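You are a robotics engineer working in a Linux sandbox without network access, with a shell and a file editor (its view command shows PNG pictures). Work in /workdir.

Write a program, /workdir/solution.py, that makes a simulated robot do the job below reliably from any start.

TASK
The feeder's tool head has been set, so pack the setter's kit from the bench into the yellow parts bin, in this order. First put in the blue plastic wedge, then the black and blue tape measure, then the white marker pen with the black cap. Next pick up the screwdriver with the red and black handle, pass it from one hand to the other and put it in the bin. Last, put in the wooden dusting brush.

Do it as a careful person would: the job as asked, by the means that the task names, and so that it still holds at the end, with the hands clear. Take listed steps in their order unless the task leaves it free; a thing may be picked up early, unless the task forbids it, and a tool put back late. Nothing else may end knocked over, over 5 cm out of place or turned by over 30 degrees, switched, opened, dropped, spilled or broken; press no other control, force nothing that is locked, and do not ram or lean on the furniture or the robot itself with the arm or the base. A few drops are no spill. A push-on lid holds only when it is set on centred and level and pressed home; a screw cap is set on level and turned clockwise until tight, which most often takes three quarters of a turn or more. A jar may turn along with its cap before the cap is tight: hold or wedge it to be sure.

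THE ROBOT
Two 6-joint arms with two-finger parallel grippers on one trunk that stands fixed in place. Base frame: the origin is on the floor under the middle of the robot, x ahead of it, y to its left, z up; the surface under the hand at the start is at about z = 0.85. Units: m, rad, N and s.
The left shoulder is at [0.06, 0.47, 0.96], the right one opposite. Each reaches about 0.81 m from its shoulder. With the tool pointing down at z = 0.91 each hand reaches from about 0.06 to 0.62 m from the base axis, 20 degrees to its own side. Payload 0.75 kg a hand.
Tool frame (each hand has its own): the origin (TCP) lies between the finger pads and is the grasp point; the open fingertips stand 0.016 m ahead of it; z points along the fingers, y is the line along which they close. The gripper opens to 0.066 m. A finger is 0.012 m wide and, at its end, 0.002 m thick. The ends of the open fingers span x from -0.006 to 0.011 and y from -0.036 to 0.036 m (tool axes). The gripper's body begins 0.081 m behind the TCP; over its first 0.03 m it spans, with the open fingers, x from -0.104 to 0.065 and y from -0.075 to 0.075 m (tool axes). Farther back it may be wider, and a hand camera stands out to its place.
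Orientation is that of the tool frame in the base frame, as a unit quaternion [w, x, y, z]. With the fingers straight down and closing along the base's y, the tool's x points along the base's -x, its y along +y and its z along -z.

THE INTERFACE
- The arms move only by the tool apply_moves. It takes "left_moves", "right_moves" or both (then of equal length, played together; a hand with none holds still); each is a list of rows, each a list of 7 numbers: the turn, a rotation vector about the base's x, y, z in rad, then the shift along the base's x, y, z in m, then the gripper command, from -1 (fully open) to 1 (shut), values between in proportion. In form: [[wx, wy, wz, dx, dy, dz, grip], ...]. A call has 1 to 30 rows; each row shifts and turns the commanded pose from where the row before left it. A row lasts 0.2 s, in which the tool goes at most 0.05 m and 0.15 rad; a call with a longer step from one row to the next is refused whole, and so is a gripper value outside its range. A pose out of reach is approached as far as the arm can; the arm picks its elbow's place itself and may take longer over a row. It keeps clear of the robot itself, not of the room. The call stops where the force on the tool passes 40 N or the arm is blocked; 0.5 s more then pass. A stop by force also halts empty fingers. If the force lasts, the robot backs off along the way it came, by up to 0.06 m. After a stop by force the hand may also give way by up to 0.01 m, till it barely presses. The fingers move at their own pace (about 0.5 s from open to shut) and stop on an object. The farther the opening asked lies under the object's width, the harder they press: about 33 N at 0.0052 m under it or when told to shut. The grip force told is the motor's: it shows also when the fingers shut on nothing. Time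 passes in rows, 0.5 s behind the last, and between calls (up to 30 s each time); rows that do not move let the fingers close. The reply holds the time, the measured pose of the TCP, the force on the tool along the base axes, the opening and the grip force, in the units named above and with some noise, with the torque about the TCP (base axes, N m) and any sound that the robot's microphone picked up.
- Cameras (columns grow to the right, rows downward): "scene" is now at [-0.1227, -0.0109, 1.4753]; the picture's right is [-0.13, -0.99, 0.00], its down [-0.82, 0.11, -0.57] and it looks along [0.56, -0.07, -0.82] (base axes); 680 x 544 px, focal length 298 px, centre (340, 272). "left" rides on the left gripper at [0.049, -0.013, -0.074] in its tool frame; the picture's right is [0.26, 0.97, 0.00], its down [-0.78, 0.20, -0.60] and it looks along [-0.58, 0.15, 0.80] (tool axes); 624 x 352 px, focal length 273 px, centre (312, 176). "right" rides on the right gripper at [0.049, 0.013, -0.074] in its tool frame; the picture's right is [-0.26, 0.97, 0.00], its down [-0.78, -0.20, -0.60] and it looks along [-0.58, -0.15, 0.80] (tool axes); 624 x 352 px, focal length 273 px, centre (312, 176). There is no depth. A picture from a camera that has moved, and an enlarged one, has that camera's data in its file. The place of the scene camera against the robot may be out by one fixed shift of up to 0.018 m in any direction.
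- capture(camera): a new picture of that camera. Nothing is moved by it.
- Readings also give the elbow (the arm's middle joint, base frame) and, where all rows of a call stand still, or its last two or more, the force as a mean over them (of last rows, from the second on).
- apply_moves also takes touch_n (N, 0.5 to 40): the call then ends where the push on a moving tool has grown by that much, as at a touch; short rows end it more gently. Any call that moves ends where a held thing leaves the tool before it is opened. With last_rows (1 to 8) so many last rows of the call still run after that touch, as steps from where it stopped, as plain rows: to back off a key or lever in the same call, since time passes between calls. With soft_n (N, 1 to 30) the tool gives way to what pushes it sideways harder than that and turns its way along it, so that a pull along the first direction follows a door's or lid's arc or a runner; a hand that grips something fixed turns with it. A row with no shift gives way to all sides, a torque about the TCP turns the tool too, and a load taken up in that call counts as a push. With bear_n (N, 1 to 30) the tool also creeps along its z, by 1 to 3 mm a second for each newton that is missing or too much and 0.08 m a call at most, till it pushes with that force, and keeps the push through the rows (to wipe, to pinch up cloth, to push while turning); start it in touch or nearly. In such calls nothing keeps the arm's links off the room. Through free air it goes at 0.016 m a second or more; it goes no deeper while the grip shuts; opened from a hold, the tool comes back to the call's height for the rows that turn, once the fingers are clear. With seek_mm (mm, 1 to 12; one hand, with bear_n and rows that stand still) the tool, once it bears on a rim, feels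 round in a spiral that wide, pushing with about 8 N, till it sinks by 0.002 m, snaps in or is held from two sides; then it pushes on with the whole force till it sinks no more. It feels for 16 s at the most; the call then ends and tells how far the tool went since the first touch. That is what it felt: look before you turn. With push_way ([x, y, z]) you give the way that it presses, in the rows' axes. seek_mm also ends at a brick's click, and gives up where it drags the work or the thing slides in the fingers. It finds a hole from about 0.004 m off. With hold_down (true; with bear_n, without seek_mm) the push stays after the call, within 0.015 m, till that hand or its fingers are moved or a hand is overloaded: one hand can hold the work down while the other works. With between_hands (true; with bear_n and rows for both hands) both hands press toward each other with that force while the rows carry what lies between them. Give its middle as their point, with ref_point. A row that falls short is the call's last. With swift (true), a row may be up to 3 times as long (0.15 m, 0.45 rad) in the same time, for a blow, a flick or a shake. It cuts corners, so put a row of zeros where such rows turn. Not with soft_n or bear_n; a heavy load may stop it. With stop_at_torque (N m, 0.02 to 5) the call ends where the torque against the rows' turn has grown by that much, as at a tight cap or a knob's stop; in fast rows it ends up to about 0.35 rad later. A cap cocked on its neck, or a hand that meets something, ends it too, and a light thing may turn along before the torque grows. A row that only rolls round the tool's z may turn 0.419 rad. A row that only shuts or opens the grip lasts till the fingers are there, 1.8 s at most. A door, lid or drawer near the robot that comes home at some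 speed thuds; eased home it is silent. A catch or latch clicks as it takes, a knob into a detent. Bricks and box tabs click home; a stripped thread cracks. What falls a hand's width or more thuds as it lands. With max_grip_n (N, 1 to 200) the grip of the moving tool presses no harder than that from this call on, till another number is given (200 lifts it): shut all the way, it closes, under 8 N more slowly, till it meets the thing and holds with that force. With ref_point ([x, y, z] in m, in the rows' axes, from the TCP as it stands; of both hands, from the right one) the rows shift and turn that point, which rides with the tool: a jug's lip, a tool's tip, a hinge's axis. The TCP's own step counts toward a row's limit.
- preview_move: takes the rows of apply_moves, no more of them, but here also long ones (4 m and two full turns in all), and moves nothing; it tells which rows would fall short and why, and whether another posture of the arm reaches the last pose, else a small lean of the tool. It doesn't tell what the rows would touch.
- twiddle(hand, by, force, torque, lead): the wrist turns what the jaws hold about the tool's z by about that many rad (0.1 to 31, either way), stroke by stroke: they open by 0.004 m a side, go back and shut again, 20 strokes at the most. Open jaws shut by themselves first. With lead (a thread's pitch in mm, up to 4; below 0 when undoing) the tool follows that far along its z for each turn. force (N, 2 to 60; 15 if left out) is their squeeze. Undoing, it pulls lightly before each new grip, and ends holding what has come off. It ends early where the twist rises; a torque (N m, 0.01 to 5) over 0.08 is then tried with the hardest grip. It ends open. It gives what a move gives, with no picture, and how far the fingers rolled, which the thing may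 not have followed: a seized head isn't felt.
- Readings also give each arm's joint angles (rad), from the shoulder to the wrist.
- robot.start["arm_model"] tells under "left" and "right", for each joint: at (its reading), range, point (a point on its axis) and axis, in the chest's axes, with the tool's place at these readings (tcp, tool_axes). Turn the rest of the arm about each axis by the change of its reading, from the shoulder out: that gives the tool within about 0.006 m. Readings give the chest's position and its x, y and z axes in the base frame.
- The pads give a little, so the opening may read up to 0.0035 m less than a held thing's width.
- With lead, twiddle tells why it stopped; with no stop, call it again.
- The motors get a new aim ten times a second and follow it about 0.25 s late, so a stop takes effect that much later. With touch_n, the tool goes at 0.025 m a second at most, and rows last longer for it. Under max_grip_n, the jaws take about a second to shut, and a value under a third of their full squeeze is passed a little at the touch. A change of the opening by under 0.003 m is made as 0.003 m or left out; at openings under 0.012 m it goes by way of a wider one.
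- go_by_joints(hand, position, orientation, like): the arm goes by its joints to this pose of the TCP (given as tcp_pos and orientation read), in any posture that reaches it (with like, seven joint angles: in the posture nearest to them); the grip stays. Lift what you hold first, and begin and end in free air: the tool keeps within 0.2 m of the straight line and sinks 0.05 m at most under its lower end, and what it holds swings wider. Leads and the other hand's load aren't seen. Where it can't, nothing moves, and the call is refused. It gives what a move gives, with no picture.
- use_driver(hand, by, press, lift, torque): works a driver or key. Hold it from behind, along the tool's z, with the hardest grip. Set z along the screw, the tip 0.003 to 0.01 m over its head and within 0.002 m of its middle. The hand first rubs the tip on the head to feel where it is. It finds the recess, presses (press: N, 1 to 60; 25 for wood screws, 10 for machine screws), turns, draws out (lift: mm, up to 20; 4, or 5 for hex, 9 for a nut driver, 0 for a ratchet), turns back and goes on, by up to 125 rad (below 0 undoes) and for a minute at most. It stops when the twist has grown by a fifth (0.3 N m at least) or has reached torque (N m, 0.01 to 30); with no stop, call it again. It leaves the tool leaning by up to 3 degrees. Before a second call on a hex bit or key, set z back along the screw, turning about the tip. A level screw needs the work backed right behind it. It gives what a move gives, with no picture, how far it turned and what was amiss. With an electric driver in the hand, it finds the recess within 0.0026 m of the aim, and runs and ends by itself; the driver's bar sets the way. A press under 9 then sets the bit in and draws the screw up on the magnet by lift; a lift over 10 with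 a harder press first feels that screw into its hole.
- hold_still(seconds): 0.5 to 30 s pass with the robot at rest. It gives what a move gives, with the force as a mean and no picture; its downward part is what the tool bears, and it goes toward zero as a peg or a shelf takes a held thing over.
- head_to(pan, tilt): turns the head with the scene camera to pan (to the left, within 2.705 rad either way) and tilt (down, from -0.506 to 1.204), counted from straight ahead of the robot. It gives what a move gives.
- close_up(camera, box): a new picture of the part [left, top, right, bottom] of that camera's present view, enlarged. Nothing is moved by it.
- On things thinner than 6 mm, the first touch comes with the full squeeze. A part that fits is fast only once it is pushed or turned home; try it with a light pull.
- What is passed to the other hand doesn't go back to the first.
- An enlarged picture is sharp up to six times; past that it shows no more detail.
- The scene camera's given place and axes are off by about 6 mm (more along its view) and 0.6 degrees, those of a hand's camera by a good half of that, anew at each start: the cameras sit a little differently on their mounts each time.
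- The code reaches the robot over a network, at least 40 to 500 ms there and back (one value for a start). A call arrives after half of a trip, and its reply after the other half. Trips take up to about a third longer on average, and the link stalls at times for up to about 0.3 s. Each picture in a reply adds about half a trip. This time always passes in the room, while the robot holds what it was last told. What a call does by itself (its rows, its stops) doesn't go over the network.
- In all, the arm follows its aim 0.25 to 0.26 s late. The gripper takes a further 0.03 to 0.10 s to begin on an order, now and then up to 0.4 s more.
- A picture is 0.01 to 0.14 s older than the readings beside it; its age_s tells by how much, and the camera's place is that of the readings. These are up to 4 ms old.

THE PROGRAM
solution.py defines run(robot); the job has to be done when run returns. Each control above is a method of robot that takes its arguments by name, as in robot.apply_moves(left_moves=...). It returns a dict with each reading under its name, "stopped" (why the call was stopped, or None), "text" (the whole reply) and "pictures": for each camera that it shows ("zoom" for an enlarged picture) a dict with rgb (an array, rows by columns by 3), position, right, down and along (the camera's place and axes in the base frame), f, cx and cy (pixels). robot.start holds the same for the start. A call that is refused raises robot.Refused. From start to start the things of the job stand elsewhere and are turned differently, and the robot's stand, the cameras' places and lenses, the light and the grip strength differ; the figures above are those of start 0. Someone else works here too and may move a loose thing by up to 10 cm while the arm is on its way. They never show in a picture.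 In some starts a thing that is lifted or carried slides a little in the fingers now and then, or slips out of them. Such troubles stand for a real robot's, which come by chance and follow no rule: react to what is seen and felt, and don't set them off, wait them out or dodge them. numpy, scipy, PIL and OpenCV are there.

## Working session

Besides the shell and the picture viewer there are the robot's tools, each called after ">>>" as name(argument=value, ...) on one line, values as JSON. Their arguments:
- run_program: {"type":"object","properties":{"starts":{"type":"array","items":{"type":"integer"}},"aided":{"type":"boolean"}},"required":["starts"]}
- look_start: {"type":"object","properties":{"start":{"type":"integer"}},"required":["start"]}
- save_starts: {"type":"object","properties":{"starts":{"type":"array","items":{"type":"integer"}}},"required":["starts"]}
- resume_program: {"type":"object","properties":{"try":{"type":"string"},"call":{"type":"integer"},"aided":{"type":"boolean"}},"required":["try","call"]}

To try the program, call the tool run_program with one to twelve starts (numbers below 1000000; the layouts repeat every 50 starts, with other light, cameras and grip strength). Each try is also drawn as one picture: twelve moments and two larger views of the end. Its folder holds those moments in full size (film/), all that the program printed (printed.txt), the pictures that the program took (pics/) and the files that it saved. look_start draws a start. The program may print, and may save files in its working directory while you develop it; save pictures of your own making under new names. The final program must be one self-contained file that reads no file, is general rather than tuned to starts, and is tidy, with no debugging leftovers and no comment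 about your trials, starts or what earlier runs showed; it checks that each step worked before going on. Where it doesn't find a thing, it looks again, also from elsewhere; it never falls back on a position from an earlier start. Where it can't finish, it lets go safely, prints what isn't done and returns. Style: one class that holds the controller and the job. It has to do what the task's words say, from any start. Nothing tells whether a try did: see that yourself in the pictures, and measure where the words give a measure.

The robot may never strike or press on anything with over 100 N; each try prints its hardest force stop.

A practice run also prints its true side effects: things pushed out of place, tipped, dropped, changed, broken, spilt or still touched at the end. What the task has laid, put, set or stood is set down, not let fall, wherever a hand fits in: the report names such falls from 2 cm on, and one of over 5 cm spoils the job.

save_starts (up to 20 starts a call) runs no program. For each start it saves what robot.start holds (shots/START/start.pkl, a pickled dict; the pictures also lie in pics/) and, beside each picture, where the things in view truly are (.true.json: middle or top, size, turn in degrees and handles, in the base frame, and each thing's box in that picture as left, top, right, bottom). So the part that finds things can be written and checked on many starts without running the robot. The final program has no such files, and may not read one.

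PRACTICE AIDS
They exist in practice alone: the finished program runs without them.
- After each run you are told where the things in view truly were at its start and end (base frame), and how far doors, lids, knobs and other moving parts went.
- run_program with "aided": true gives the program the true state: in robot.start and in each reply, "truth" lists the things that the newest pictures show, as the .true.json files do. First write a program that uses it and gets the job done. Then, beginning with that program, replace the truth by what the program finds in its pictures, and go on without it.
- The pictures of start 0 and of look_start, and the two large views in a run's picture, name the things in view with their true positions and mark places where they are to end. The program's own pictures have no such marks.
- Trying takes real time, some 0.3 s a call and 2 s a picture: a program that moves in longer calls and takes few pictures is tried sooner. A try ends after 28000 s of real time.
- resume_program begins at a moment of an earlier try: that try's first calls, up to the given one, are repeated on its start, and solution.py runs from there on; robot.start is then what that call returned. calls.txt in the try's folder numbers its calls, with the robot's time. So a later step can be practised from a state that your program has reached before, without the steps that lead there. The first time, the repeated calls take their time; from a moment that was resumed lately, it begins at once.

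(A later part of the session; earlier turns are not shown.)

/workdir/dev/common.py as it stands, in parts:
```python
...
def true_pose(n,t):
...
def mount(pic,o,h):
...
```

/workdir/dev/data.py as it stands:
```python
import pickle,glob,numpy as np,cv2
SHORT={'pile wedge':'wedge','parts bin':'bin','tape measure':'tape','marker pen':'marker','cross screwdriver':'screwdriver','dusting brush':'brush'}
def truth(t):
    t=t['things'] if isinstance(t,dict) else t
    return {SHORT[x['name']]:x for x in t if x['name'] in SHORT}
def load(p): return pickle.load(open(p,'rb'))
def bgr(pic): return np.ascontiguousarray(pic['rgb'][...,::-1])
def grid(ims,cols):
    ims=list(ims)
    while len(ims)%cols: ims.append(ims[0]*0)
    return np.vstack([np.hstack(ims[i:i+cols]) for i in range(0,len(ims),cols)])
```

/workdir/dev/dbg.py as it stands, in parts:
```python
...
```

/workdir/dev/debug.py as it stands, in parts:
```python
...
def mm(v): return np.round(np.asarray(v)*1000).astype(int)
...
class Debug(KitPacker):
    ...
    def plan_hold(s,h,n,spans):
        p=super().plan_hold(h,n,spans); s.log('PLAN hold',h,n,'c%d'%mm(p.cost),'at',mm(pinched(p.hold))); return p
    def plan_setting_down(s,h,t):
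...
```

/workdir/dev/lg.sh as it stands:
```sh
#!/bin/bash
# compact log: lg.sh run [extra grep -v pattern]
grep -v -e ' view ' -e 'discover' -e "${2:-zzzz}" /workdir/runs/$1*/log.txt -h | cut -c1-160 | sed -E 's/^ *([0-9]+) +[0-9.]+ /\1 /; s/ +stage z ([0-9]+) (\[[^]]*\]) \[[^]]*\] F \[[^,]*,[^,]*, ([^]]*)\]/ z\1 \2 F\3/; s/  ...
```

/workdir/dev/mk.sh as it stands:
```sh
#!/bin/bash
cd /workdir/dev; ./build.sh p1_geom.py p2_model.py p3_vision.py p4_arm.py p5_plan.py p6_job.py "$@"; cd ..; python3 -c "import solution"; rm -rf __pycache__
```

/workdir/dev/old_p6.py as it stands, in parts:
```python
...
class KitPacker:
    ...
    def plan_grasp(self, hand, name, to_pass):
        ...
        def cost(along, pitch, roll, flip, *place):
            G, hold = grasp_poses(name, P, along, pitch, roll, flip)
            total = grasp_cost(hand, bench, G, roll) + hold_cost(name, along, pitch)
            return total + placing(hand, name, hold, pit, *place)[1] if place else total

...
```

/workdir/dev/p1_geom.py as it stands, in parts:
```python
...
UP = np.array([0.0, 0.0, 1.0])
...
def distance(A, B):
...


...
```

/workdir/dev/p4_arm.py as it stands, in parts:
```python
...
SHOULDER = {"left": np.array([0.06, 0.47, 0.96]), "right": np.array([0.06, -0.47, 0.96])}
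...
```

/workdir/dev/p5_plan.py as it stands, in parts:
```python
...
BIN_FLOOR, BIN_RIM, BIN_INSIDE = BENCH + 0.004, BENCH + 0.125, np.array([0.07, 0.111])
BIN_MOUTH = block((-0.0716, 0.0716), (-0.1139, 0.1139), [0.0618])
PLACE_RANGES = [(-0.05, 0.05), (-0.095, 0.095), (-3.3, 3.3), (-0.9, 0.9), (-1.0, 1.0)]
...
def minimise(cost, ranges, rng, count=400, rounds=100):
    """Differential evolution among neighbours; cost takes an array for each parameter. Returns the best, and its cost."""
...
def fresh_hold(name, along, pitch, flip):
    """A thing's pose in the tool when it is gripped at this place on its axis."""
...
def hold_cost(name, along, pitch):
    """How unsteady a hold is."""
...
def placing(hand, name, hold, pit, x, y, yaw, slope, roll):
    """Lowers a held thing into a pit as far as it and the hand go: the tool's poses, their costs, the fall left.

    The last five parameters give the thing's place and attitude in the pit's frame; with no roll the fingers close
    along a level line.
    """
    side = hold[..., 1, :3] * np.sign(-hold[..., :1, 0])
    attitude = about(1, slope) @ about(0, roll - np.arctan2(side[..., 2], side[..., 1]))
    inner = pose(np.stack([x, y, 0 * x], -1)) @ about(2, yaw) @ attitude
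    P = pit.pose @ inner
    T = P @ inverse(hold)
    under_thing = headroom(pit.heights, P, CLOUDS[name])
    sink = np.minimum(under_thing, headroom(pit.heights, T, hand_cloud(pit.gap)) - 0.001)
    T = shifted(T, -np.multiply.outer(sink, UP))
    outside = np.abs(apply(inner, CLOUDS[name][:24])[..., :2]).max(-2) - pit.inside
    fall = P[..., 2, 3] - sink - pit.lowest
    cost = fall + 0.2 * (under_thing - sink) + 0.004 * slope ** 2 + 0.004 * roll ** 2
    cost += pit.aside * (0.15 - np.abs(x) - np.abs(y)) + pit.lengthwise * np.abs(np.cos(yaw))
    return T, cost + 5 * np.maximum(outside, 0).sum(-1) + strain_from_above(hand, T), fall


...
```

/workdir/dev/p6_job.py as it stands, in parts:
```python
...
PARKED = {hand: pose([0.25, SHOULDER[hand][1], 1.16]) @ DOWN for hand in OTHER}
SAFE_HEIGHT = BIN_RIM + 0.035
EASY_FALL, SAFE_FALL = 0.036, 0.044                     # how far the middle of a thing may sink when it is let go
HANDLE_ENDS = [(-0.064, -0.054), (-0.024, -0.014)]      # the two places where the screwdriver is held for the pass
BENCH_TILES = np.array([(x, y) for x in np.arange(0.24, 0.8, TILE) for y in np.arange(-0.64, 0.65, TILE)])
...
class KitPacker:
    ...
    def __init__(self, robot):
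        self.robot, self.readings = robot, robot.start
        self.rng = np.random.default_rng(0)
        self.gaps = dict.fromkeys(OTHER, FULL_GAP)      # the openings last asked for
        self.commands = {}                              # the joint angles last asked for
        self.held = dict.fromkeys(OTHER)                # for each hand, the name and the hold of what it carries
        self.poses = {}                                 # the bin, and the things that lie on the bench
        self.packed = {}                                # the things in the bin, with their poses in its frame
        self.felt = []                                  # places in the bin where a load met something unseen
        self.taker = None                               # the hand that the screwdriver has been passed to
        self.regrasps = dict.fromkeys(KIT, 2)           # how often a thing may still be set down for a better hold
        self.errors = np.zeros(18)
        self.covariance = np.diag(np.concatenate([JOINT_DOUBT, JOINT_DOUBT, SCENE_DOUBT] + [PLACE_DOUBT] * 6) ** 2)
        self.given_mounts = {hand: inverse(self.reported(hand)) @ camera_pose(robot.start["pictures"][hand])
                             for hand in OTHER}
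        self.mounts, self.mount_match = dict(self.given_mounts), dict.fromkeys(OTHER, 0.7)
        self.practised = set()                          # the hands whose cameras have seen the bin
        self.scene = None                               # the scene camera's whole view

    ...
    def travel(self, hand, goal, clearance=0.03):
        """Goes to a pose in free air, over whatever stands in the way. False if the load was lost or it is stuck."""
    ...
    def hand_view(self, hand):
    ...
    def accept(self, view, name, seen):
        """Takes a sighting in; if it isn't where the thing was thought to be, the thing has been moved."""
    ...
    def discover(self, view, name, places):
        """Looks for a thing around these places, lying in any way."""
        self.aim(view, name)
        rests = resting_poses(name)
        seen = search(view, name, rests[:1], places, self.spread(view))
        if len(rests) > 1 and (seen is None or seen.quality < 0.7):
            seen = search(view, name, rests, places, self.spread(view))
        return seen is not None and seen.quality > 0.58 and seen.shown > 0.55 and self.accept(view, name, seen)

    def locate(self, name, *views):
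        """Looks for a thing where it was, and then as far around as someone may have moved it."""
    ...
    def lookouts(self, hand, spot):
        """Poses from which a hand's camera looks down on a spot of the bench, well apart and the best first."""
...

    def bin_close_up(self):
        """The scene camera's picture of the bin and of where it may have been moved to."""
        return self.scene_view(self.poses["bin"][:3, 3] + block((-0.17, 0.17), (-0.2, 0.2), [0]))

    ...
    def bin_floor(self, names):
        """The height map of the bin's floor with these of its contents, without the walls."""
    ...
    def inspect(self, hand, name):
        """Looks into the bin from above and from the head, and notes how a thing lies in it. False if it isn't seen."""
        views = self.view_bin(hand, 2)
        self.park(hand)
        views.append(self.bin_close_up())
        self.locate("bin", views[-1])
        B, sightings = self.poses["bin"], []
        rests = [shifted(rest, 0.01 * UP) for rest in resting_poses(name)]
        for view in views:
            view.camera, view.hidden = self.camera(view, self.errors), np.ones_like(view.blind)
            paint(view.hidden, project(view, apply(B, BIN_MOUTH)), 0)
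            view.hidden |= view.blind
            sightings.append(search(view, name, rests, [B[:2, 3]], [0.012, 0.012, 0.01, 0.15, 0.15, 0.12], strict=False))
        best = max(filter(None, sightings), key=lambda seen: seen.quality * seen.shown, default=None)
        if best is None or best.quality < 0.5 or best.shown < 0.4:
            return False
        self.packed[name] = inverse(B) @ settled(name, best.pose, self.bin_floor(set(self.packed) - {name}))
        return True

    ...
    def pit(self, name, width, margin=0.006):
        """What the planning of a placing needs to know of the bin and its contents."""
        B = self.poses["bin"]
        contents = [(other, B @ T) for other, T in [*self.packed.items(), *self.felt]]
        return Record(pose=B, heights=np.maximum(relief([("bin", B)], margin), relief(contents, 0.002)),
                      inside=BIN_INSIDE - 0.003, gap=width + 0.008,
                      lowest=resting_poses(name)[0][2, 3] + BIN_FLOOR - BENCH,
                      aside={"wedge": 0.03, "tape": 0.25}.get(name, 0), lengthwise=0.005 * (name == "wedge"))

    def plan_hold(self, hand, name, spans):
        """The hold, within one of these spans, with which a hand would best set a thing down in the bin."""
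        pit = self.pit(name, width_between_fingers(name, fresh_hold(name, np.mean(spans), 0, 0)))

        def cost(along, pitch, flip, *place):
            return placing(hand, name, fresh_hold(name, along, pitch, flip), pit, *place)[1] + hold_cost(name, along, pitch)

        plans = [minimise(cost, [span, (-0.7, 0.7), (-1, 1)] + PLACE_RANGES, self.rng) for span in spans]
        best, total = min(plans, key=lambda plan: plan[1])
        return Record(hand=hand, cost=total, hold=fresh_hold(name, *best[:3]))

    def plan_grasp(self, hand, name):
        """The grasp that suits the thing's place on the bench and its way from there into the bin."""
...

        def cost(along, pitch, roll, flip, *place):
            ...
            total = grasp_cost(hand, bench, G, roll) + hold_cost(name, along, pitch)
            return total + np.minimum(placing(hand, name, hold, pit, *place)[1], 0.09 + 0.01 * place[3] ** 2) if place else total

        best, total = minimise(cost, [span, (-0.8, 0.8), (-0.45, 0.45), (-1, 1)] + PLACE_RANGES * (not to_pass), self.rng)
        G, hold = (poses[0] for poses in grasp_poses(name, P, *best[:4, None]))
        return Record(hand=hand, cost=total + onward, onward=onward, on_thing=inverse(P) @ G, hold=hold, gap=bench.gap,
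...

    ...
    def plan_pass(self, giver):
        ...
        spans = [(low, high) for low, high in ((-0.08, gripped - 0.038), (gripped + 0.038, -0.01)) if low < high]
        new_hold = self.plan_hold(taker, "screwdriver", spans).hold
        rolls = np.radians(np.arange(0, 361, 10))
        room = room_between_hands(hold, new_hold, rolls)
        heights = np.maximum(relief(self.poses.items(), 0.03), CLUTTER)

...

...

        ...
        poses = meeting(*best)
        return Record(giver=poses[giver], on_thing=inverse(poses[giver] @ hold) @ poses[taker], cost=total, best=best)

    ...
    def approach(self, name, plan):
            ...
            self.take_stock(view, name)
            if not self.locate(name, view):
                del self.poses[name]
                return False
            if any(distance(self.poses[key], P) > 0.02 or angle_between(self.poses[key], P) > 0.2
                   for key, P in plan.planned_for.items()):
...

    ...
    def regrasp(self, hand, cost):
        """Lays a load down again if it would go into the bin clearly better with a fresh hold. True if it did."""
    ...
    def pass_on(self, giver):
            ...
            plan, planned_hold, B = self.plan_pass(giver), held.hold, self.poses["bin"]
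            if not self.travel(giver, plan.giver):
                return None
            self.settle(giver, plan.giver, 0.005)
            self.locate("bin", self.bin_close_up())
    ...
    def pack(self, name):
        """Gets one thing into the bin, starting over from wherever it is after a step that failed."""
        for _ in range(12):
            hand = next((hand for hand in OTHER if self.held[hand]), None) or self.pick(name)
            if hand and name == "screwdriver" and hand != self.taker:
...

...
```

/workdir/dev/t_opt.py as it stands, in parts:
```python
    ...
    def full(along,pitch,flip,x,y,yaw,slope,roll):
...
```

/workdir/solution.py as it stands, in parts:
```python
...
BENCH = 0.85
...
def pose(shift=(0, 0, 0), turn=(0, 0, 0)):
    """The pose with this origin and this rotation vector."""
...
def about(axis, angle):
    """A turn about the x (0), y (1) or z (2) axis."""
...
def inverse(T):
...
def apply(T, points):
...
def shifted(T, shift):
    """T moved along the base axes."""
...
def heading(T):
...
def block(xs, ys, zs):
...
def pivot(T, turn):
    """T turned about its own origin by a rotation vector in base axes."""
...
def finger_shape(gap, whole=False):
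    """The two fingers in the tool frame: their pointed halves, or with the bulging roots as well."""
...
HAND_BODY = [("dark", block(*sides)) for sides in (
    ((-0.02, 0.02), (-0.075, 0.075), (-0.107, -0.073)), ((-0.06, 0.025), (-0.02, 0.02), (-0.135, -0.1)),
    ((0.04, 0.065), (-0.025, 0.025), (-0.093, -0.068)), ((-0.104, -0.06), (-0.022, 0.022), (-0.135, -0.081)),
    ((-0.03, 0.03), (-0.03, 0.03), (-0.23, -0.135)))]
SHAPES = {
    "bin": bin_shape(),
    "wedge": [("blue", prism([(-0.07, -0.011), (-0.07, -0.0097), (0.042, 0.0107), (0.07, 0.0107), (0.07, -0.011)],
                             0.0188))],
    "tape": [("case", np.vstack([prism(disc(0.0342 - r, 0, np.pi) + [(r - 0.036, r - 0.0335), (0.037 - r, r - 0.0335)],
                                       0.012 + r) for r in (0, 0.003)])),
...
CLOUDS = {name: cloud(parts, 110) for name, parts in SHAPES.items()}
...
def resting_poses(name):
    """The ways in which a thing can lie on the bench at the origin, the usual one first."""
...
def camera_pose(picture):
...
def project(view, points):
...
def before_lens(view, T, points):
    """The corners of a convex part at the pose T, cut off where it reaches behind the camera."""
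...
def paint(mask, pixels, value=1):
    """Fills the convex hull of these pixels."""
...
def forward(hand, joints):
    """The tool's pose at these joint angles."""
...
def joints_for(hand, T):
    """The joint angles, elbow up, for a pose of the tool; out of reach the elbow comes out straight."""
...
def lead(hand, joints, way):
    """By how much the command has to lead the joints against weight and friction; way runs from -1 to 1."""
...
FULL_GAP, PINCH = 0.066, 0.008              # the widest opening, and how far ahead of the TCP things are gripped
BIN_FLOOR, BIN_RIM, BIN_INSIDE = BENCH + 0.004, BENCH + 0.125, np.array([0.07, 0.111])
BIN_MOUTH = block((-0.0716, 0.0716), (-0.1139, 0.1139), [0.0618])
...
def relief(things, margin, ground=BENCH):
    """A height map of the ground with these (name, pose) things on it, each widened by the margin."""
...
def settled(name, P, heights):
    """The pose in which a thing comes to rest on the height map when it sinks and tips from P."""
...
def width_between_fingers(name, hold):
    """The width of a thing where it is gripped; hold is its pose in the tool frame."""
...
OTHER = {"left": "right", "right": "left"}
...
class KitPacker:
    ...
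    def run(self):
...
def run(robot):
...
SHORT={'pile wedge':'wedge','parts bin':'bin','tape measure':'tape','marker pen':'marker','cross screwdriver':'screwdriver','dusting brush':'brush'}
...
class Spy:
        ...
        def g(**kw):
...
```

```bash
cd /workdir/dev; cat > mock.py <<'EOF'
"""mock.py layout [slip=name:nth] [move=name:dx:dy:call] : kinematic stand-in for the robot"""
import sys,os,pickle,json,glob
sys.path.insert(0,'/workdir'); sys.dont_write_bytecode=True
import solution as S
from solution import *
from common import truth,true_pose
LONG={v:k for k,v in S.SHORT.items()}
COL=dict(yellow=(220,185,60),blue=(50,100,190),case=(35,35,40),dark=(30,30,30),white=(235,235,235),red=(180,50,50),steel=(130,130,130),wood=(195,150,105))
DRAW=dict(SHAPES); DRAW['tape']=SHAPES['tape'][:1]+[('blue',SHAPES['tape'][1][1]+[0,y,0]*np.array(1)*0) for y in(0,)]+[('blue',SHAPES['tape'][2][1])]
def layout(s):
    T={}
    for f in glob.glob(f'/workdir/shots/{s}/**/*.true.json',recursive=True): T.update(truth(json.load(open(f))))
    return {n:true_pose(n,t) for n,t in T.items()}
class Mock:
    class Refused(Exception): pass
    def __init__(s,n,opts):
        st=pickle.load(open(f'/workdir/shots/{n}/start.pkl','rb')); s.W=layout(n); s.opts=opts
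        for k,v in dict(tape=(.4,-.25),marker=(.35,.3),screwdriver=(.38,-.38),brush=(.52,.3),wedge=(.42,.2)).items():
            if k not in s.W: s.W[k]=pose([*v,0])@resting_poses(k)[0]
        if 'bin' in opts: x,y,a=map(float,opts['bin'].split(':')); s.W['bin']=pose([x,y,0],[0,0,np.radians(a)])@resting_poses('bin')[0]
        s.cmd={}; s.T={}; s.g={}; s.mount={}; s.hold={}; s.t=0; s.n=0; s.carry={}; s.inbin=[]; s.notes=[]
        for h in OTHER:
            w,x,y,z=st[h+'_orientation']; s.T[h]=s.cmd[h]=pose(st[h+'_tcp_pos'],Rotation.from_quat([x,y,z,w]).as_rotvec()); s.g[h]=.066
            s.mount[h]=inverse(s.T[h])@camera_pose(st['pictures'][h]); s.hold[h]=None
        a=.85; s.scene=camera_pose(dict(position=[-.11,0,1.48],right=[0,-1,0],down=[-np.sin(a),0,-np.cos(a)],along=[np.cos(a),0,-np.sin(a)]))
        s.start=s.read(); s.start['pictures']={h:s.pic(h) for h in OTHER}
    def read(s,stopped=None):
        r=dict(t=s.t,stopped=stopped,text='',pictures={})
        for h in OTHER:
            x,y,z,w=Rotation.from_matrix(s.T[h][:3,:3]).as_quat()
            r.update({h+'_tcp_pos':s.T[h][:3,3].tolist(),h+'_orientation':[w,x,y,z],h+'_force':[0,0,0],h+'_finger_gap':s.g[h],h+'_finger_force':0,h+'_joint angles':[0]*7})
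        return r
    def truth(s): return [dict(name=LONG[n],centre=P[:3,3].round(3).tolist(),yaw=np.degrees(heading(P))) for n,P in s.W.items()]
    def pic(s,c,box=None):
        if c=='scene':
            C,f,w,h,cx,cy=s.scene,298.,680,544,340.,272.
            if box: k=680/(box[2]-box[0]); f*=k; cx=(cx-box[0])*k; cy=(cy-box[1])*k
        else: C,f,w,h,cx,cy=s.T[c]@s.mount[c],273.,624,352,312.,176.
        v=Record(camera=C,f=f,centre=np.array([cx,cy])-.5); im=np.full((h,w,3),70,np.uint8); I=np.eye(4)
        def dr(T,p,col):
            p=before_lens(v,T,p)
            if len(p)>2: paint(im,project(v,apply(T,p)),col)
        dr(I,block((.2,.95),(-.8,.8),[BENCH]),(185,185,185))
        things=sorted(s.W,key=lambda n:-np.linalg.norm(s.W[n][:3,3]-C[:3,3]))
        for n in things:
            if n in s.inbin: continue
            parts=sorted(DRAW[n],key=lambda p:-np.linalg.norm(apply(s.W[n],p[1]).mean(0)-C[:3,3]))
            if n=='tape': parts=DRAW[n][:1]+[('blue',SHAPES[n][1][1]*[.6,0,.6]+[0,.0168*np.sign((inverse(s.W[n])@C)[1,3]),0]),DRAW[n][2]]
            for col,p in parts: dr(s.W[n],p,COL[col])
            if n=='bin':
                keep=im.copy(); m=np.zeros((h,w),np.uint8); paint(m,project(v,apply(s.W[n],BIN_MOUTH)))
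                for k in s.inbin:
                    for col,p in DRAW[k][:1 if k=='tape' else None][::-1 if k=='brush' else 1]: dr(s.W[k],p,COL[col])
                im[m==0]=keep[m==0]
        for hd in OTHER:
            for col,p in finger_shape(s.g[hd],True)+(HAND_BODY if hd!=c else []): dr(s.T[hd],p,COL[col])
        if c!='scene' and s.hold[c]:
            n=s.hold[c][0]
            for col,p in sorted(DRAW[n],key=lambda p:-np.linalg.norm(apply(s.W[n],p[1]).mean(0)-C[:3,3])): dr(s.W[n],p,COL['case' if n=='tape' else col])
        return dict(rgb=im,position=C[:3,3],right=C[:3,0],down=C[:3,1],along=C[:3,2],f=f,cx=cx,cy=cy)
    def capture(s,camera): return dict(pictures={camera:s.pic(camera)},truth=s.truth())
    def close_up(s,camera,box): return dict(pictures={'zoom':s.pic(camera,box)},truth=s.truth())
    def head_to(s,**k): return s.read()
    def go_by_joints(s,hand,**k): s.cmd[hand]=s.T[hand]; return s.read()
    def drop(s,h,how):
        n=s.hold[h][0]; s.hold[h]=None
        if any(x and x[0]==n for x in s.hold.values()): return
        P=s.W[n]; ins=np.all(np.abs((inverse(s.W['bin'])@P)[:2,3])<BIN_INSIDE)
        if how=='slip' and 'rest' in s.opts: P=pose(P[:3,3],[0,0,heading(P)])@about(0,np.radians(float(s.opts['rest'])))
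        s.W[n]=settled(n,P,relief([(k,s.W[k]) for k in s.inbin],0,BIN_FLOOR if ins else BENCH))
        if ins: s.inbin.append(n)
        s.notes.append('%s:%s%s %s fall%d'%(n[:3],how,h[0],'bin' if ins else 'bench',1000*(P[2,3]-s.W[n][2,3])))
    def apply_moves(s,**k):
        (key,rows),=k.items(); h=key[:-6]; s.n+=1; assert 1<=len(rows)<=30
        if 'move' in s.opts:
            n,dx,dy,c=s.opts['move'].split(':')
            if s.n==int(c):
                for q in [n]+(s.inbin if n=='bin' else []): s.W[q]=shifted(s.W[q],[float(dx),float(dy),0])
        for r in rows:
            r=np.array(r); s.t+=.2
            if np.linalg.norm(r[:3])>.15 or np.linalg.norm(r[3:6])>.05 or abs(r[6])>1: raise s.Refused('row %s'%r)
            q0=joints_for(h,s.cmd[h]); s.cmd[h]=shifted(pivot(s.cmd[h],r[:3]),r[3:6]); q=joints_for(h,s.cmd[h])
            c=joints_for(h,s.T[h]); lo,hi=q-lead(h,q,1),q-lead(h,q,-1); s.T[h]=forward(h,np.clip(c,lo,hi))
            if s.hold[h]:
                n=s.hold[h][0]; s.W[n]=s.T[h]@s.hold[h][1]
                if np.abs(r[:6]).max()>0: s.carry[n]=s.carry.get(n,0)+1
                if s.opts.get('slip')=='%s:%d'%(n,s.carry.get(n,0)): s.opts.pop('slip'); s.drop(h,'slip'); s.g[h]=0; return s.read('left the tool')
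            want=.033*(1-r[6])
            if s.hold[h] and want>s.g[h]+.002: s.drop(h,'put')
            if not s.hold[h] and want<s.g[h]:
                for n,P in s.W.items():
                    H=inverse(s.T[h])@P; pts=apply(H,CLOUDS[n])
                    if n!='bin' and np.hypot(pts[:,0],pts[:,2]-PINCH).min()<.02 and abs(H[1,3])<.015:
                        w=width_between_fingers(n,H)
                        if want<w: s.hold[h]=(n,H); s.g[h]=w-.001
            if not s.hold[h]: s.g[h]=want
        return s.read()
if __name__=='__main__':
    os.makedirs('/workdir/runs/m%s'%sys.argv[1],exist_ok=True); os.chdir('/workdir/runs/m%s'%sys.argv[1])
    m=Mock(int(sys.argv[1]),dict(a.split('=') for a in sys.argv[2:])); S.run(m); print(sys.argv[1:],*m.notes,sep=' | ')
EOF
export OMP_NUM_THREADS=1; (time python3 mock.py 1) 2>&1 | tail -12 & (python3 mock.py 13 slip=marker:8 2>&1 | tail -12) ; wait
```

```text
packed 5 pick 5 lost 0 setdown 0 stop: 0 cpu 35
['1'] | wed:putl bin fall16 | tap:putr bin fall2 | mar:putl bin fall0 | scr:putl bin fall2 | bru:putl bin fall-8

real	0m37.411s
user	0m35.637s
sys	0m1.198s
packed 5 pick 15 lost 0 setdown 3 stop: 1 cpu 104
['13', 'slip=marker:8'] | wed:putl bench fall0 | wed:putr bin fall17 | tap:putr bin fall2 | mar:slipl bench fall55 | mar:putr bin fall0 | scr:putl bin fall4 | bru:putl bench fall1 | bru:putr bin fall0
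```

```bash
cd /workdir/dev; ./lg.sh m13 'fuse\|stage\|grip\|hold [a-z]* q\|ease' | cut -c1-130
```

```text
6 SURVEY wedge brush screwdriver marker tape
8 PICK wedge
8 PLAN grasp left wedge c71 True [23] [7.7 6.9] [-2 36] [-11.1 -51.6 5.3]
34 PLAN place left c60 fall 46 [-17 40] [2.7 -42.7 -6.4] z 933 tilt 35.4
34 PLAN hold left wedge c51 at 32
34 PLAN hold right wedge c24 at 51
35 PLAN SETDOWN left right [0.321 0.014 0.868]
43 RELEASE wedge lowest -3 middle -3 balance -3
46 PICK wedge
46 PLAN grasp right wedge c23 True [45] [14.3 -0.1] [-3 -32] [-89.7 -14.3 -0. ]
73 PLAN place right c20 fall 17 [10 -31] [-90. -14.3 -0.1] z 903 tilt 0.2
77 PLAN place right c20 fall 17 [7 -32] [-89.9 -14.2 -0. ] z 902 tilt 0.3
93 RELEASE wedge lowest 1 middle 17 balance 22
104 INSPECT wedge True before [0 2 0] 0 sl0 after [-2 1 -8] 0 sl10 true [0.496, -0.113, 0.865] None
104 PICK tape
104 PLAN grasp right tape c16 True [0] [2.2 0. ] [-26 71] [-182. 0.7 -24.9]
123 PLAN place right c16 fall 2 [-25 72] [-180.9 0.9 -24.6] z 898 tilt 24.8
127 PLAN place right c16 fall 2 [-26 71] [-182.5 0.9 -24.2] z 898 tilt 24.4
143 RELEASE tape lowest 0 middle 2 balance 2
155 INSPECT tape True before [-1 0 0] -0 sl0 after [-1 -2 0] -0 sl0 true [0.505, -0.003, 0.888] None
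155 PICK marker
155 PLAN grasp left marker c90 True [0] [0. -0.] [21 48] [-63.7 -0.1 14.7]
155 PLAN grasp right marker c141 False [-45] [-34.7 25.8] [31 -10] [87.8 15.7 -9.7]
172 PLAN place left c69 fall 66 [13 28] [2.6 -48.3 -4.2] z 935 tilt 48.5
172 PLAN hold left marker c46 at 29
172 PLAN hold right marker c9 at -25
173 PLAN SETDOWN left right [0.344 -0. 0.868]
174 stop: left the tool
175 TRAVEL left False [10 32 6]
176 SURVEY marker
179 PICK marker
179 PLAN grasp left marker c90 True [0] [-0. 0.] [33 -23] [157.3 0.1 18.4]
179 PLAN grasp right marker c14 True [-29] [-6.7 1.3] [1 -9] [134. 10.8 -10.2]
185 PICK marker
185 FIND marker
185 SURVEY marker
188 PLAN grasp left marker c90 True [0] [-0. -0.] [-5 -31] [152.3 0.1 -13. ]
188 PLAN grasp right marker c15 True [-28] [-7.4 1. ] [2 -10] [134.7 11.1 -10.1]
194 PICK marker
194 FIND marker
194 SURVEY marker
197 PLAN grasp left marker c90 True [0] [0.1 0. ] [-23 83] [-5.7 -0.1 -34.9]
197 PLAN grasp right marker c15 True [-24] [-8.1 0.9] [0 -19] [138. 11.4 -9.8]
203 PICK marker
203 FIND marker
203 SURVEY marker
206 PLAN grasp left marker c90 True [0] [-0. -0.] [-18 45] [158.8 0.1 -12.2]
206 PLAN grasp right marker c15 True [-21] [-9.1 1.2] [2 -21] [137.8 12.2 -9.6]
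212 PICK marker
212 FIND marker
212 SURVEY marker
215 PLAN grasp left marker c90 True [0] [0.1 0. ] [-34 55] [-176.8 -0.1 10.1]
215 PLAN grasp right marker c15 True [-23] [-9.6 0.9] [1 -20] [136.5 12.4 -10. ]
221 PICK marker
221 FIND marker
221 SURVEY marker
224 PLAN grasp left marker c90 True [0] [0.1 -0. ] [-22 -8] [-5.9 0.1 -48.1]
224 PLAN grasp right marker c15 True [-22] [-4.7 2.4] [7 -8] [137.1 11.2 -10.7]
230 PICK marker
230 FIND marker
230 SURVEY marker
233 PLAN grasp left marker c90 True [0] [-0. -0.] [18 20] [-108.8 0. -38.7]
233 PLAN grasp right marker c14 True [-28] [-6.9 1.4] [0 -9] [134.8 10.9 -10. ]
239 PICK marker
239 FIND marker
239 SURVEY marker
242 PLAN grasp left marker c90 True [0] [0. -0.] [-9 -12] [74.4 -0.2 31.1]
242 PLAN grasp right marker c15 True [-19] [-3.7 2.9] [-2 -7] [-153.6 12. -6.8]
259 PLAN place right c12 fall 12 [8 -10] [139.7 10.7 -10.6] z 888 tilt 12.6
263 PLAN place right c11 fall 11 [2 -16] [147.4 9.4 -5. ] z 888 tilt 8.0
279 RELEASE marker lowest 2 middle 11 balance 11
290 INSPECT marker True before [-1 1 0] -0 sl-6 after [0 0 0] 1 sl-5 true [0.497, -0.095, 0.874] None
290 PICK screwdriver
290 PLAN hold left screwdriver c61 at -56
290 PLAN grasp right screwdriver c63 True [-15] [0. 0.] [] []
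309 PLAN hold left screwdriver c62 at -61
309 PLAN pass c9 [0.36 0.178 0.921] [-180.1 1. -54.3 117.6] giver at -15 taker at -61
324 offer q0.76 [2 1 0] [-0. -0.3 0.2]
328 PLAN place left c57 fall 53 [-10 23] [-131.5 40.9 41.3] z 967 tilt 45.4
328 PLAN hold left screwdriver c61 at -33
332 PLAN place left c57 fall 50 [-13 26] [-129. 38.9 35.3] z 963 tilt 40.4
348 RELEASE screwdriver lowest 0 middle 50 balance 72
361 INSPECT screwdriver True before [-2 -1 -3] -0 sl-17 after [42 -3 -37] 3 sl5 true [0.502, -0.05, 0.915] None
361 PICK brush
361 PLAN grasp left brush c82 True [10] [6.3 -0. ] [-9 40] [58.8 -8. -33.4]
379 PLAN place left c52 fall 47 [5 32] [3.4 -47.4 -7. ] z 944 tilt 41.5
379 PLAN hold left brush c49 at -18
379 PLAN hold right brush c27 at 0
380 PLAN SETDOWN left right [0.339 0.009 0.89 ]
388 RELEASE brush lowest -3 middle -3 balance -3
391 PICK brush
391 PLAN grasp left brush c90 True [2] [5.4 -0. ] [7 -11] [-168.9 -0. -41.7]
391 PLAN grasp right brush c27 True [1] [-2.6 0. ] [7 -26] [53.6 -5.4 -7.6]
410 PLAN place right c26 fall 26 [2 -43] [47.8 -9.2 3.9] z 920 tilt 12.2
413 PLAN place right c26 fall 26 [1 -44] [48.5 -8.8 3.8] z 920 tilt 11.8
428 RELEASE brush lowest 16 middle 26 balance 26
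439 INSPECT brush True before [-2 0 1] 0 sl10 after [-1 0 1] -1 sl10 true [0.487, -0.121, 0.902] None
439 errors [-0.1 0.1 0.1 -0.1 -0. -0.1 0.1 0.1 0.1 0. -0.1 0.1] [0 0 2] mount {'left': np.float64(0.9924812030075187), 'right': np
```

```bash
cd /workdir/dev; python3 - <<'EOF'
s=open('p5_plan.py').read()
s=s.replace("cost = fall + 0.2 * (under_thing - sink) + 0.004 * slope ** 2 + 0.004 * roll ** 2","cost = fall + 2 * np.maximum(fall - EASY_FALL, 0) + 0.2 * (under_thing - sink) + 0.004 * (slope ** 2 + roll ** 2)")
s=s.replace("BIN_MOUTH = ","EASY_FALL, SAFE_FALL = 0.034, 0.044         # how far the middle of a thing may sink when it is let go\nBIN_MOUTH = ")
open('p5_plan.py','w').write(s)
s=open('p6_job.py').read()
s=s.replace("EASY_FALL, SAFE_FALL = 0.036, 0.044                     # how far the middle of a thing may sink when it is let go\n","")
s=s.replace("return total + np.minimum(placing(hand, name, hold, pit, *place)[1], 0.09 + 0.01 * place[3] ** 2) if place else total","return total + placing(hand, name, hold, pit, *place)[1] if place else total")
open('p6_job.py','w').write(s)
EOF
cat > t_sd.py <<'EOF'
from t_plan import *
from multiprocessing import Pool
np.set_printoptions(precision=2,suppress=True)
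def one(s):
    B=layout(s)['bin']; rng=np.random.default_rng(0); o='%2d (%.2f %.2f %4.0f) r%.0f'%(s,*B[:2,3],np.degrees(heading(B)),1000*np.linalg.norm(B[:2,3]-SHOULDER['left'][:2]))
    if np.linalg.norm(B[:2,3]-SHOULDER['left'][:2])<.64: return o
    for span,pr,m in (((-.064,-.014),.7,.006),((-.064,-.014),.7,.003),((-.085,-.014),.7,.006),((-.085,-.014),1.3,.006)):
        name='screwdriver'
        pit=Record(pose=B,heights=relief([('bin',B)],m),inside=BIN_INSIDE-.003,gap=.042,lowest=resting_poses(name)[0][2,3]+.004,aside=0,lengthwise=0)
        def cost(a,p,f,*pl): return placing('left',name,fresh_hold(name,a,p,f),pit,*pl)[1]+hold_cost(name,a,p)
        b,c=min((minimise(cost,[span,(-pr,pr),(-1,1)]+PLACE_RANGES,rng) for _ in range(2)),key=lambda x:x[1])
        T,_,fall=placing('left',name,fresh_hold(name,*b[:3]),pit,*b[3:,None])
        o+=' | f%.0f at%.0f p%.0f sl%.0f r%.0f'%(fall[0]*1e3,b[0]*1e3,*np.degrees(b[[1,6,7]]))
    return o
with Pool(2) as p: print(*p.map(one,range(20),1),sep='\n')
EOF
OMP_NUM_THREADS=1 python3 t_sd.py
```

```text
 0 (0.40 -0.07   25) r638
 1 (0.37 -0.04 -114) r602
 2 (0.48 0.05  -90) r594
 3 (0.56 -0.01 -107) r692 | f16 at-50 p-23 sl17 r-27 | f15 at-52 p-21 sl17 r-26 | f15 at-58 p-22 sl16 r-27 | f16 at-50 p-23 sl17 r-26
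 4 (0.42 -0.00   88) r595
 5 (0.53 0.03   68) r642 | f13 at-59 p-26 sl15 r-3 | f12 at-52 p-29 sl15 r-0 | f14 at-55 p-26 sl16 r-3 | f14 at-56 p-26 sl15 r-3
 6 (0.46 0.01 -177) r612
 7 (0.47 0.07  -94) r576
 8 (0.41 -0.07    9) r644 | f16 at-56 p-28 sl17 r0 | f13 at-59 p-26 sl15 r-5 | f16 at-58 p-27 sl17 r0 | f16 at-56 p-28 sl17 r-1
 9 (0.51 -0.07  102) r701 | f41 at-63 p22 sl33 r-2 | f43 at-57 p20 sl34 r2 | f42 at-57 p22 sl33 r-4 | f41 at-63 p21 sl33 r-1
10 (0.31 -0.03 -153) r556
11 (0.43 -0.09   -7) r667 | f27 at-42 p13 sl23 r9 | f27 at-42 p14 sl23 r9 | f27 at-46 p15 sl23 r9 | f27 at-45 p15 sl24 r10
12 (0.42 0.08   88) r530
13 (0.50 -0.08  -23) r706 | f49 at-64 p-26 sl38 r41 | f49 at-62 p-17 sl38 r38 | f42 at-84 p-21 sl34 r39 | f43 at-84 p-22 sl34 r40
14 (0.47 -0.08  -27) r680 | f35 at-62 p24 sl29 r7 | f34 at-60 p22 sl28 r6 | f35 at-67 p27 sl28 r9 | f35 at-69 p22 sl29 r1
15 (0.46 0.04   14) r592
16 (0.37 0.06  179) r517
17 (0.53 -0.01   12) r672 | f25 at-38 p10 sl23 r8 | f26 at-45 p14 sl23 r9 | f27 at-44 p14 sl23 r9 | f27 at-43 p14 sl24 r9
18 (0.51 -0.13 -142) r752 | f26 at-54 p-39 sl23 r-41 | f21 at-59 p-40 sl18 r-33 | f25 at-58 p-38 sl22 r-41 | f14 at-72 p-53 sl16 r1
19 (0.49 0.08  100) r576
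```

```bash
cd /workdir/dev; python3 - <<'EOF'
s=open('p6_job.py').read()
def rep(a,b):
    global s
    assert s.count(a)==1,(s.count(a),a)
    s=s.replace(a,b)
rep("""        best, total = minimise(cost, [span, (-0.8, 0.8), (-0.45, 0.45), (-1, 1)] + PLACE_RANGES * (not to_pass), self.rng)
""","""        ranges = [span, (-0.8, 0.8), (-0.45, 0.45), (-1, 1)]
        best, total = minimise(cost, ranges if to_pass else ranges + PLACE_RANGES, self.rng)
        if total > 0.12:
            best = minimise(cost, ranges, self.rng)[0]
""")
rep("""        return Record(hand=hand, cost=total, hold=fresh_hold(name, *best[:3]))
""","""        hold = fresh_hold(name, *best[:3])
        T, _, fall = placing(hand, name, hold, pit, *best[3:, None])
        return Record(hand=hand, cost=total, hold=hold, fall=fall[0], let_go=T[0] @ hold)
""")
rep("""        contents = [(other, B @ T) for other, T in [*self.packed.items(), *self.felt]]
""","""        contents = [(other, B @ T) for other, T in [*self.packed.items(), *self.felt, *self.reserved]]
""")
rep("""        self.felt = []       ""","""        self.reserved = []                              # places in the bin that are kept for a later thing
        self.felt = []       """)
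rep("""        self.practised = set()   ""","""        self.vouched = set()                            # things that a close look misses although they are there
        self.ruled_out = []                             # places where the scene camera took something else for a thing
        self.practised = set()   """)
rep("""        return seen is not None and seen.quality > 0.58 and seen.shown > 0.55 and self.accept(view, name, seen)
""","""        if seen is None or seen.quality < 0.58 or seen.shown < 0.55:
            return False
        mistaken = any(other == name and distance(seen.pose, P) < 0.02 for other, P in self.ruled_out)
        return not (mistaken and view.source == "scene") and self.accept(view, name, seen)
""")
rep("""    def bin_close_up(self):""",'''    def recheck(self, hand, name):
        """Looks from above for a thing that a close look has missed; if it isn't there, it has to be found anew."""
        before = self.poses[name]
        for T in itertools.islice(self.lookouts(hand, before[:2, 3]), 3):
            self.travel(hand, T)
            if self.locate(name, self.hand_view(hand)):
                if distance(self.poses[name], before) < 0.015:
                    self.vouched.add(name)
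                return
        self.ruled_out.append((name, self.poses.pop(name)))

    def bin_close_up(self):''')
rep("""            if not self.locate(name, view):
                del self.poses[name]
                return False
""","""            if not self.locate(name, view) and name not in self.vouched:
                self.recheck(hand, name)
                return False
""")
rep("""        new_hold = self.plan_hold(taker, "screwdriver", spans).hold
        rolls = np.radians(np.arange(0, 361, 10))
""","""        onward = self.plan_hold(taker, "screwdriver", spans)
        new_hold, rolls = onward.hold, np.radians(np.arange(0, 361, 10))
""")
rep("@ poses[taker], cost=total, best=best)","@ poses[taker], onward=onward, cost=total, best=best)")
rep("""            if not self.travel(giver, plan.giver):
                return None
""","""            if plan.onward.fall > 0.06 and self.regrasp(giver, plan.onward.cost) or not self.travel(giver, plan.giver):
                return None
""")
rep("""        for _ in range(12):
            hand = next(""","""        self.reserved = self.lane_for_screwdriver() if name == "tape" else []
        for _ in range(12):
            hand = next(""")
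rep("""    def plan_grasp(self, hand, name):""",'''    def lane_for_screwdriver(self):
        """Where the screwdriver will want to lie, which the tall tape measure should keep clear of."""
        taker = "right" if self.poses.get("screwdriver", PARKED["right"])[1, 3] > 0 else "left"
        P = self.plan_hold(taker, "screwdriver", HANDLE_ENDS).let_go
        return [("screwdriver", inverse(self.poses["bin"]) @ settled("screwdriver", P, self.bin_floor([])))]

    def plan_grasp(self, hand, name):''')
rep("""        rests = [shifted(rest, 0.01 * UP) for rest in resting_poses(name)]
""","""        rests = [shifted(rest, 0.01 * UP) for rest in resting_poses(name)]
""")
open('p6_job.py','w').write(s)
s=open('debug.py').read()
s=s.replace("'c%d'%mm(p.cost),'at',","'c%d fall %d'%(mm(p.cost),mm(p.fall)),'at',")
open('debug.py','w').write(s)
EOF
./mk.sh debug.py; export OMP_NUM_THREADS=1; (python3 mock.py 9 move=bin:0.03:-0.06:40 2>&1 | tail -12) & (python3 mock.py 13 slip=marker:8 2>&1 | tail -12) ; wait
```

```text
packed 5 pick 8 lost 0 setdown 3 stop: 1 cpu 69
['13', 'slip=marker:8'] | wed:putl bench fall1 | wed:putr bin fall25 | tap:putr bin fall3 | mar:slipl bench fall61 | mar:putr bin fall-5 | scr:putl bin fall10 | bru:putl bench fall0 | bru:putr bin fall-1
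packed 5 pick 10 lost 0 setdown 3 stop: 0 cpu 71
['9', 'move=bin:0.03:-0.06:40'] | wed:putl bench fall1 | wed:putr bin fall17 | tap:putr bin fall2 | mar:putl bench fall0 | mar:putr bin fall1 | scr:putl bin fall44 | bru:putl bench fall1 | bru:putr bin fall0
```

>>> run_program(starts=[13,9,4,5,6,7], aided=true)

```text
start 13: the program ran to its end; ended at 626 s after 425 calls; force stops 0; side effects: cross screwdriver was let fall 4 cm into its place; picture: runs/017_start13/film.png
truly, at the start (base frame, m): pile wedge middle [0.368, 0.326, 0.861], turned 141.0 degrees; parts bin middle [0.502, -0.08, 0.912], turned -23.0 degrees; tape measure middle [0.268, -0.301, 0.883], turned -79.0 degrees; marker pen middle [0.348, 0.186, 0.859], turned 1.0 degrees; cross screwdriver middle [0.405, -0.338, 0.865], turned -125.0 degrees; dusting brush middle [0.551, 0.183, 0.873], turned -83.0 degrees
truly, at the end (base frame, m): pile wedge middle [0.494, -0.132, 0.865], turned -105.0 degrees; parts bin middle [0.485, -0.101, 0.912], turned -21.0 degrees; tape measure middle [0.42, -0.178, 0.896], turned -19.0 degrees; marker pen middle [0.521, -0.153, 0.863], turned 75.0 degrees; cross screwdriver middle [0.484, -0.075, 0.874], turned 108.0 degrees; dusting brush middle [0.453, -0.101, 0.877], turned 85.0 degrees; pile ticket middle [0.53, -0.5, 0.85], its own corners [[0.495, -0.435, 0.85], [0.489, -0.562, 0.85], [0.565, -0.566, 0.85], [0.571, -0.439, 0.851]], 100% lying open; pile ticket middle [0.53, -0.35, 0.85], its own corners [[0.49, -0.288, 0.85], [0.494, -0.415, 0.85], [0.57, -0.412, 0.851], [0.566, -0.285, 0.85]], 100% lying open; wiping cloth middle [0.567, 0.498, 0.851], its own corners [[0.461, 0.618, 0.851], [0.464, 0.381, 0.851],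 [0.665, 0.381, 0.851], [0.662, 0.618, 0.851]], 100% lying open
packed 5 pick 9 lost 0 setdown 3 stop: 0 cpu 77

start 9: the program ran to its end; ended at 651 s after 421 calls; force stops 0; side effects: none; picture: runs/017_start9/film.png
truly, at the start (base frame, m): pile wedge middle [0.512, 0.211, 0.861], turned -99.0 degrees; parts bin middle [0.512, -0.066, 0.912], turned 102.0 degrees; tape measure middle [0.411, -0.39, 0.883], turned -4.0 degrees; marker pen middle [0.378, 0.325, 0.859], turned 78.0 degrees; cross screwdriver middle [0.513, -0.309, 0.865], turned -93.0 degrees; dusting brush middle [0.553, 0.345, 0.873], turned -32.0 degrees
truly, at the end (base frame, m): pile wedge middle [0.481, -0.073, 0.865], turned -169.0 degrees; parts bin middle [0.507, -0.073, 0.912], turned 102.0 degrees; tape measure middle [0.551, -0.095, 0.874], turned -74.0 degrees; marker pen middle [0.548, -0.033, 0.863], turned -16.0 degrees; cross screwdriver middle [0.507, -0.044, 0.875], turned 34.0 degrees; dusting brush middle [0.548, -0.067, 0.913], turned -142.0 degrees
packed 5 pick 10 lost 0 setdown 3 stop: 0 cpu 77

start 4: the program ran to its end; ended at 577 s after 303 calls; force stops 0; side effects: none; picture: runs/017_start4/film.png
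truly, at the start (base frame, m): pile wedge middle [0.409, 0.164, 0.861], turned -13.0 degrees; parts bin middle [0.422, -0.002, 0.912], turned 88.0 degrees; tape measure middle [0.371, -0.146, 0.883], turned -40.0 degrees; marker pen middle [0.394, 0.271, 0.859], turned -15.0 degrees; cross screwdriver middle [0.37, -0.398, 0.865], turned 36.0 degrees; dusting brush middle [0.561, 0.181, 0.873], turned -178.0 degrees; pile ticket middle [0.53, -0.3, 0.85], its own corners [[0.49, -0.238, 0.85], [0.494, -0.365, 0.85], [0.57, -0.362, 0.851], [0.566, -0.235, 0.85]], 100% lying open
truly, at the end (base frame, m): pile wedge middle [0.395, 0.014, 0.865], turned 173.0 degrees; parts bin middle [0.422, -0.002, 0.912], turned 87.0 degrees; tape measure middle [0.517, 0.023, 0.887], turned -95.0 degrees; marker pen middle [0.452, -0.015, 0.864], turned 49.0 degrees; cross screwdriver middle [0.415, -0.039, 0.87], turned -9.0 degrees; dusting brush middle [0.39, 0.014, 0.892], turned -171.0 degrees; pile ticket middle [0.53, -0.45, 0.85], its own corners [[0.495, -0.385, 0.85], [0.489, -0.512, 0.85], [0.565, -0.516, 0.85], [0.571, -0.389, 0.851]], 100% lying open; pile ticket middle [0.53, -0.3, 0.85], its own corners [[0.49, -0.238, 0.85], [0.494, -0.365, 0.85], [0.57, -0.362, 0.851], [0.566, -0.235, 0.85]], 100% lying open; wiping cloth middle [0.567, 0.548, 0.851], its own corners [[0.461, 0.668, 0.851], [0.464, 0.431, 0.851], [0.665, 0.431, 0.851], [0.662, 0.668, 0.851]], 100% lying open
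packed 5 pick 6 lost 0 setdown 0 stop: 0 cpu 47

start 5: the program ran to its end; ended at 782 s after 569 calls; force stops 0; side effects: marker was dropped, not set down; pile wedge was let fall 3 cm into its place; marker pen was let fall 5 cm into its place; picture: runs/017_start5/film.png
truly, at the start (base frame, m): pile wedge middle [0.559, 0.401, 0.861], turned 109.0 degrees; parts bin middle [0.525, 0.027, 0.912], turned 68.0 degrees; tape measure middle [0.303, -0.287, 0.883], turned -43.0 degrees; marker pen middle [0.446, 0.284, 0.859], turned -124.0 degrees; cross screwdriver middle [0.457, -0.138, 0.865], turned 179.0 degrees; dusting brush middle [0.592, 0.223, 0.873], turned 133.0 degrees; pile ticket middle [0.58, -0.4, 0.85], its own corners [[0.545, -0.335, 0.85], [0.539, -0.461, 0.85], [0.615, -0.465, 0.85], [0.621, -0.339, 0.851]], 100% lying open; ticket pad middle [0.6, -0.57, 0.855], turned -86.0 degrees
truly, at the end (base frame, m): pile wedge middle [0.504, 0.076, 0.865], turned 169.0 degrees; parts bin middle [0.528, 0.03, 0.912], turned 69.0 degrees; tape measure middle [0.577, 0.023, 0.887], turned -124.0 degrees; marker pen middle [0.544, 0.021, 0.864], turned -126.0 degrees; cross screwdriver middle [0.496, 0.042, 0.874], turned -159.0 degrees; dusting brush middle [0.509, 0.009, 0.911], turned -177.0 degrees
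truly, parts that move: spray bottle trigger turns from 0 (shut) to 20 (open) degrees: -0 at the start, -0 to -0 on the way, -0 at the end
packed 5 pick 9 lost 0 setdown 4 stop: 0 cpu 88

start 6: the program ran to its end; ended at 495 s after 316 calls; force stops 0; side effects: none; picture: runs/017_start6/film.png
truly, at the start (base frame, m): pile wedge middle [0.384, 0.344, 0.861], turned -172.0 degrees; parts bin middle [0.462, 0.009, 0.912], turned -177.0 degrees; tape measure middle [0.412, -0.289, 0.883], turned -142.0 degrees; marker pen middle [0.335, 0.197, 0.859], turned -76.0 degrees; cross screwdriver middle [0.41, -0.376, 0.865], turned -176.0 degrees; dusting brush middle [0.567, 0.23, 0.873], turned -69.0 degrees
truly, at the end (base frame, m): pile wedge middle [0.458, 0.047, 0.865], turned 91.0 degrees; parts bin middle [0.464, 0.011, 0.912], turned -177.0 degrees; tape measure middle [0.449, -0.055, 0.887], turned 4.0 degrees; marker pen middle [0.449, 0.007, 0.869], turned 140.0 degrees; cross screwdriver middle [0.484, 0.02, 0.875], turned -72.0 degrees; dusting brush middle [0.443, 0.039, 0.898], turned -59.0 degrees
packed 5 pick 7 lost 0 setdown 0 stop: 0 cpu 49

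start 7: the program ran to its end; ended at 574 s after 419 calls; force stops 0; side effects: none; picture: runs/017_start7/film.png
truly, at the start (base frame, m): pile wedge middle [0.429, 0.382, 0.861], turned -155.0 degrees; parts bin middle [0.472, 0.067, 0.912], turned -94.0 degrees; tape measure middle [0.361, -0.273, 0.883], turned -4.0 degrees; marker pen middle [0.381, 0.276, 0.859], turned 17.0 degrees; cross screwdriver middle [0.483, -0.424, 0.865], turned 69.0 degrees; dusting brush middle [0.586, 0.23, 0.873], turned 88.0 degrees
truly, at the end (base frame, m): pile wedge middle [0.428, 0.023, 0.865], turned 176.0 degrees; parts bin middle [0.473, 0.068, 0.912], turned -94.0 degrees; tape measure middle [0.433, 0.068, 0.879], turned -31.0 degrees; marker pen middle [0.477, 0.014, 0.872], turned 170.0 degrees; cross screwdriver middle [0.472, 0.109, 0.869], turned 162.0 degrees; dusting brush middle [0.447, 0.1, 0.909], turned -20.0 degrees
packed 5 pick 9 lost 0 setdown 2 stop: 0 cpu 68
```

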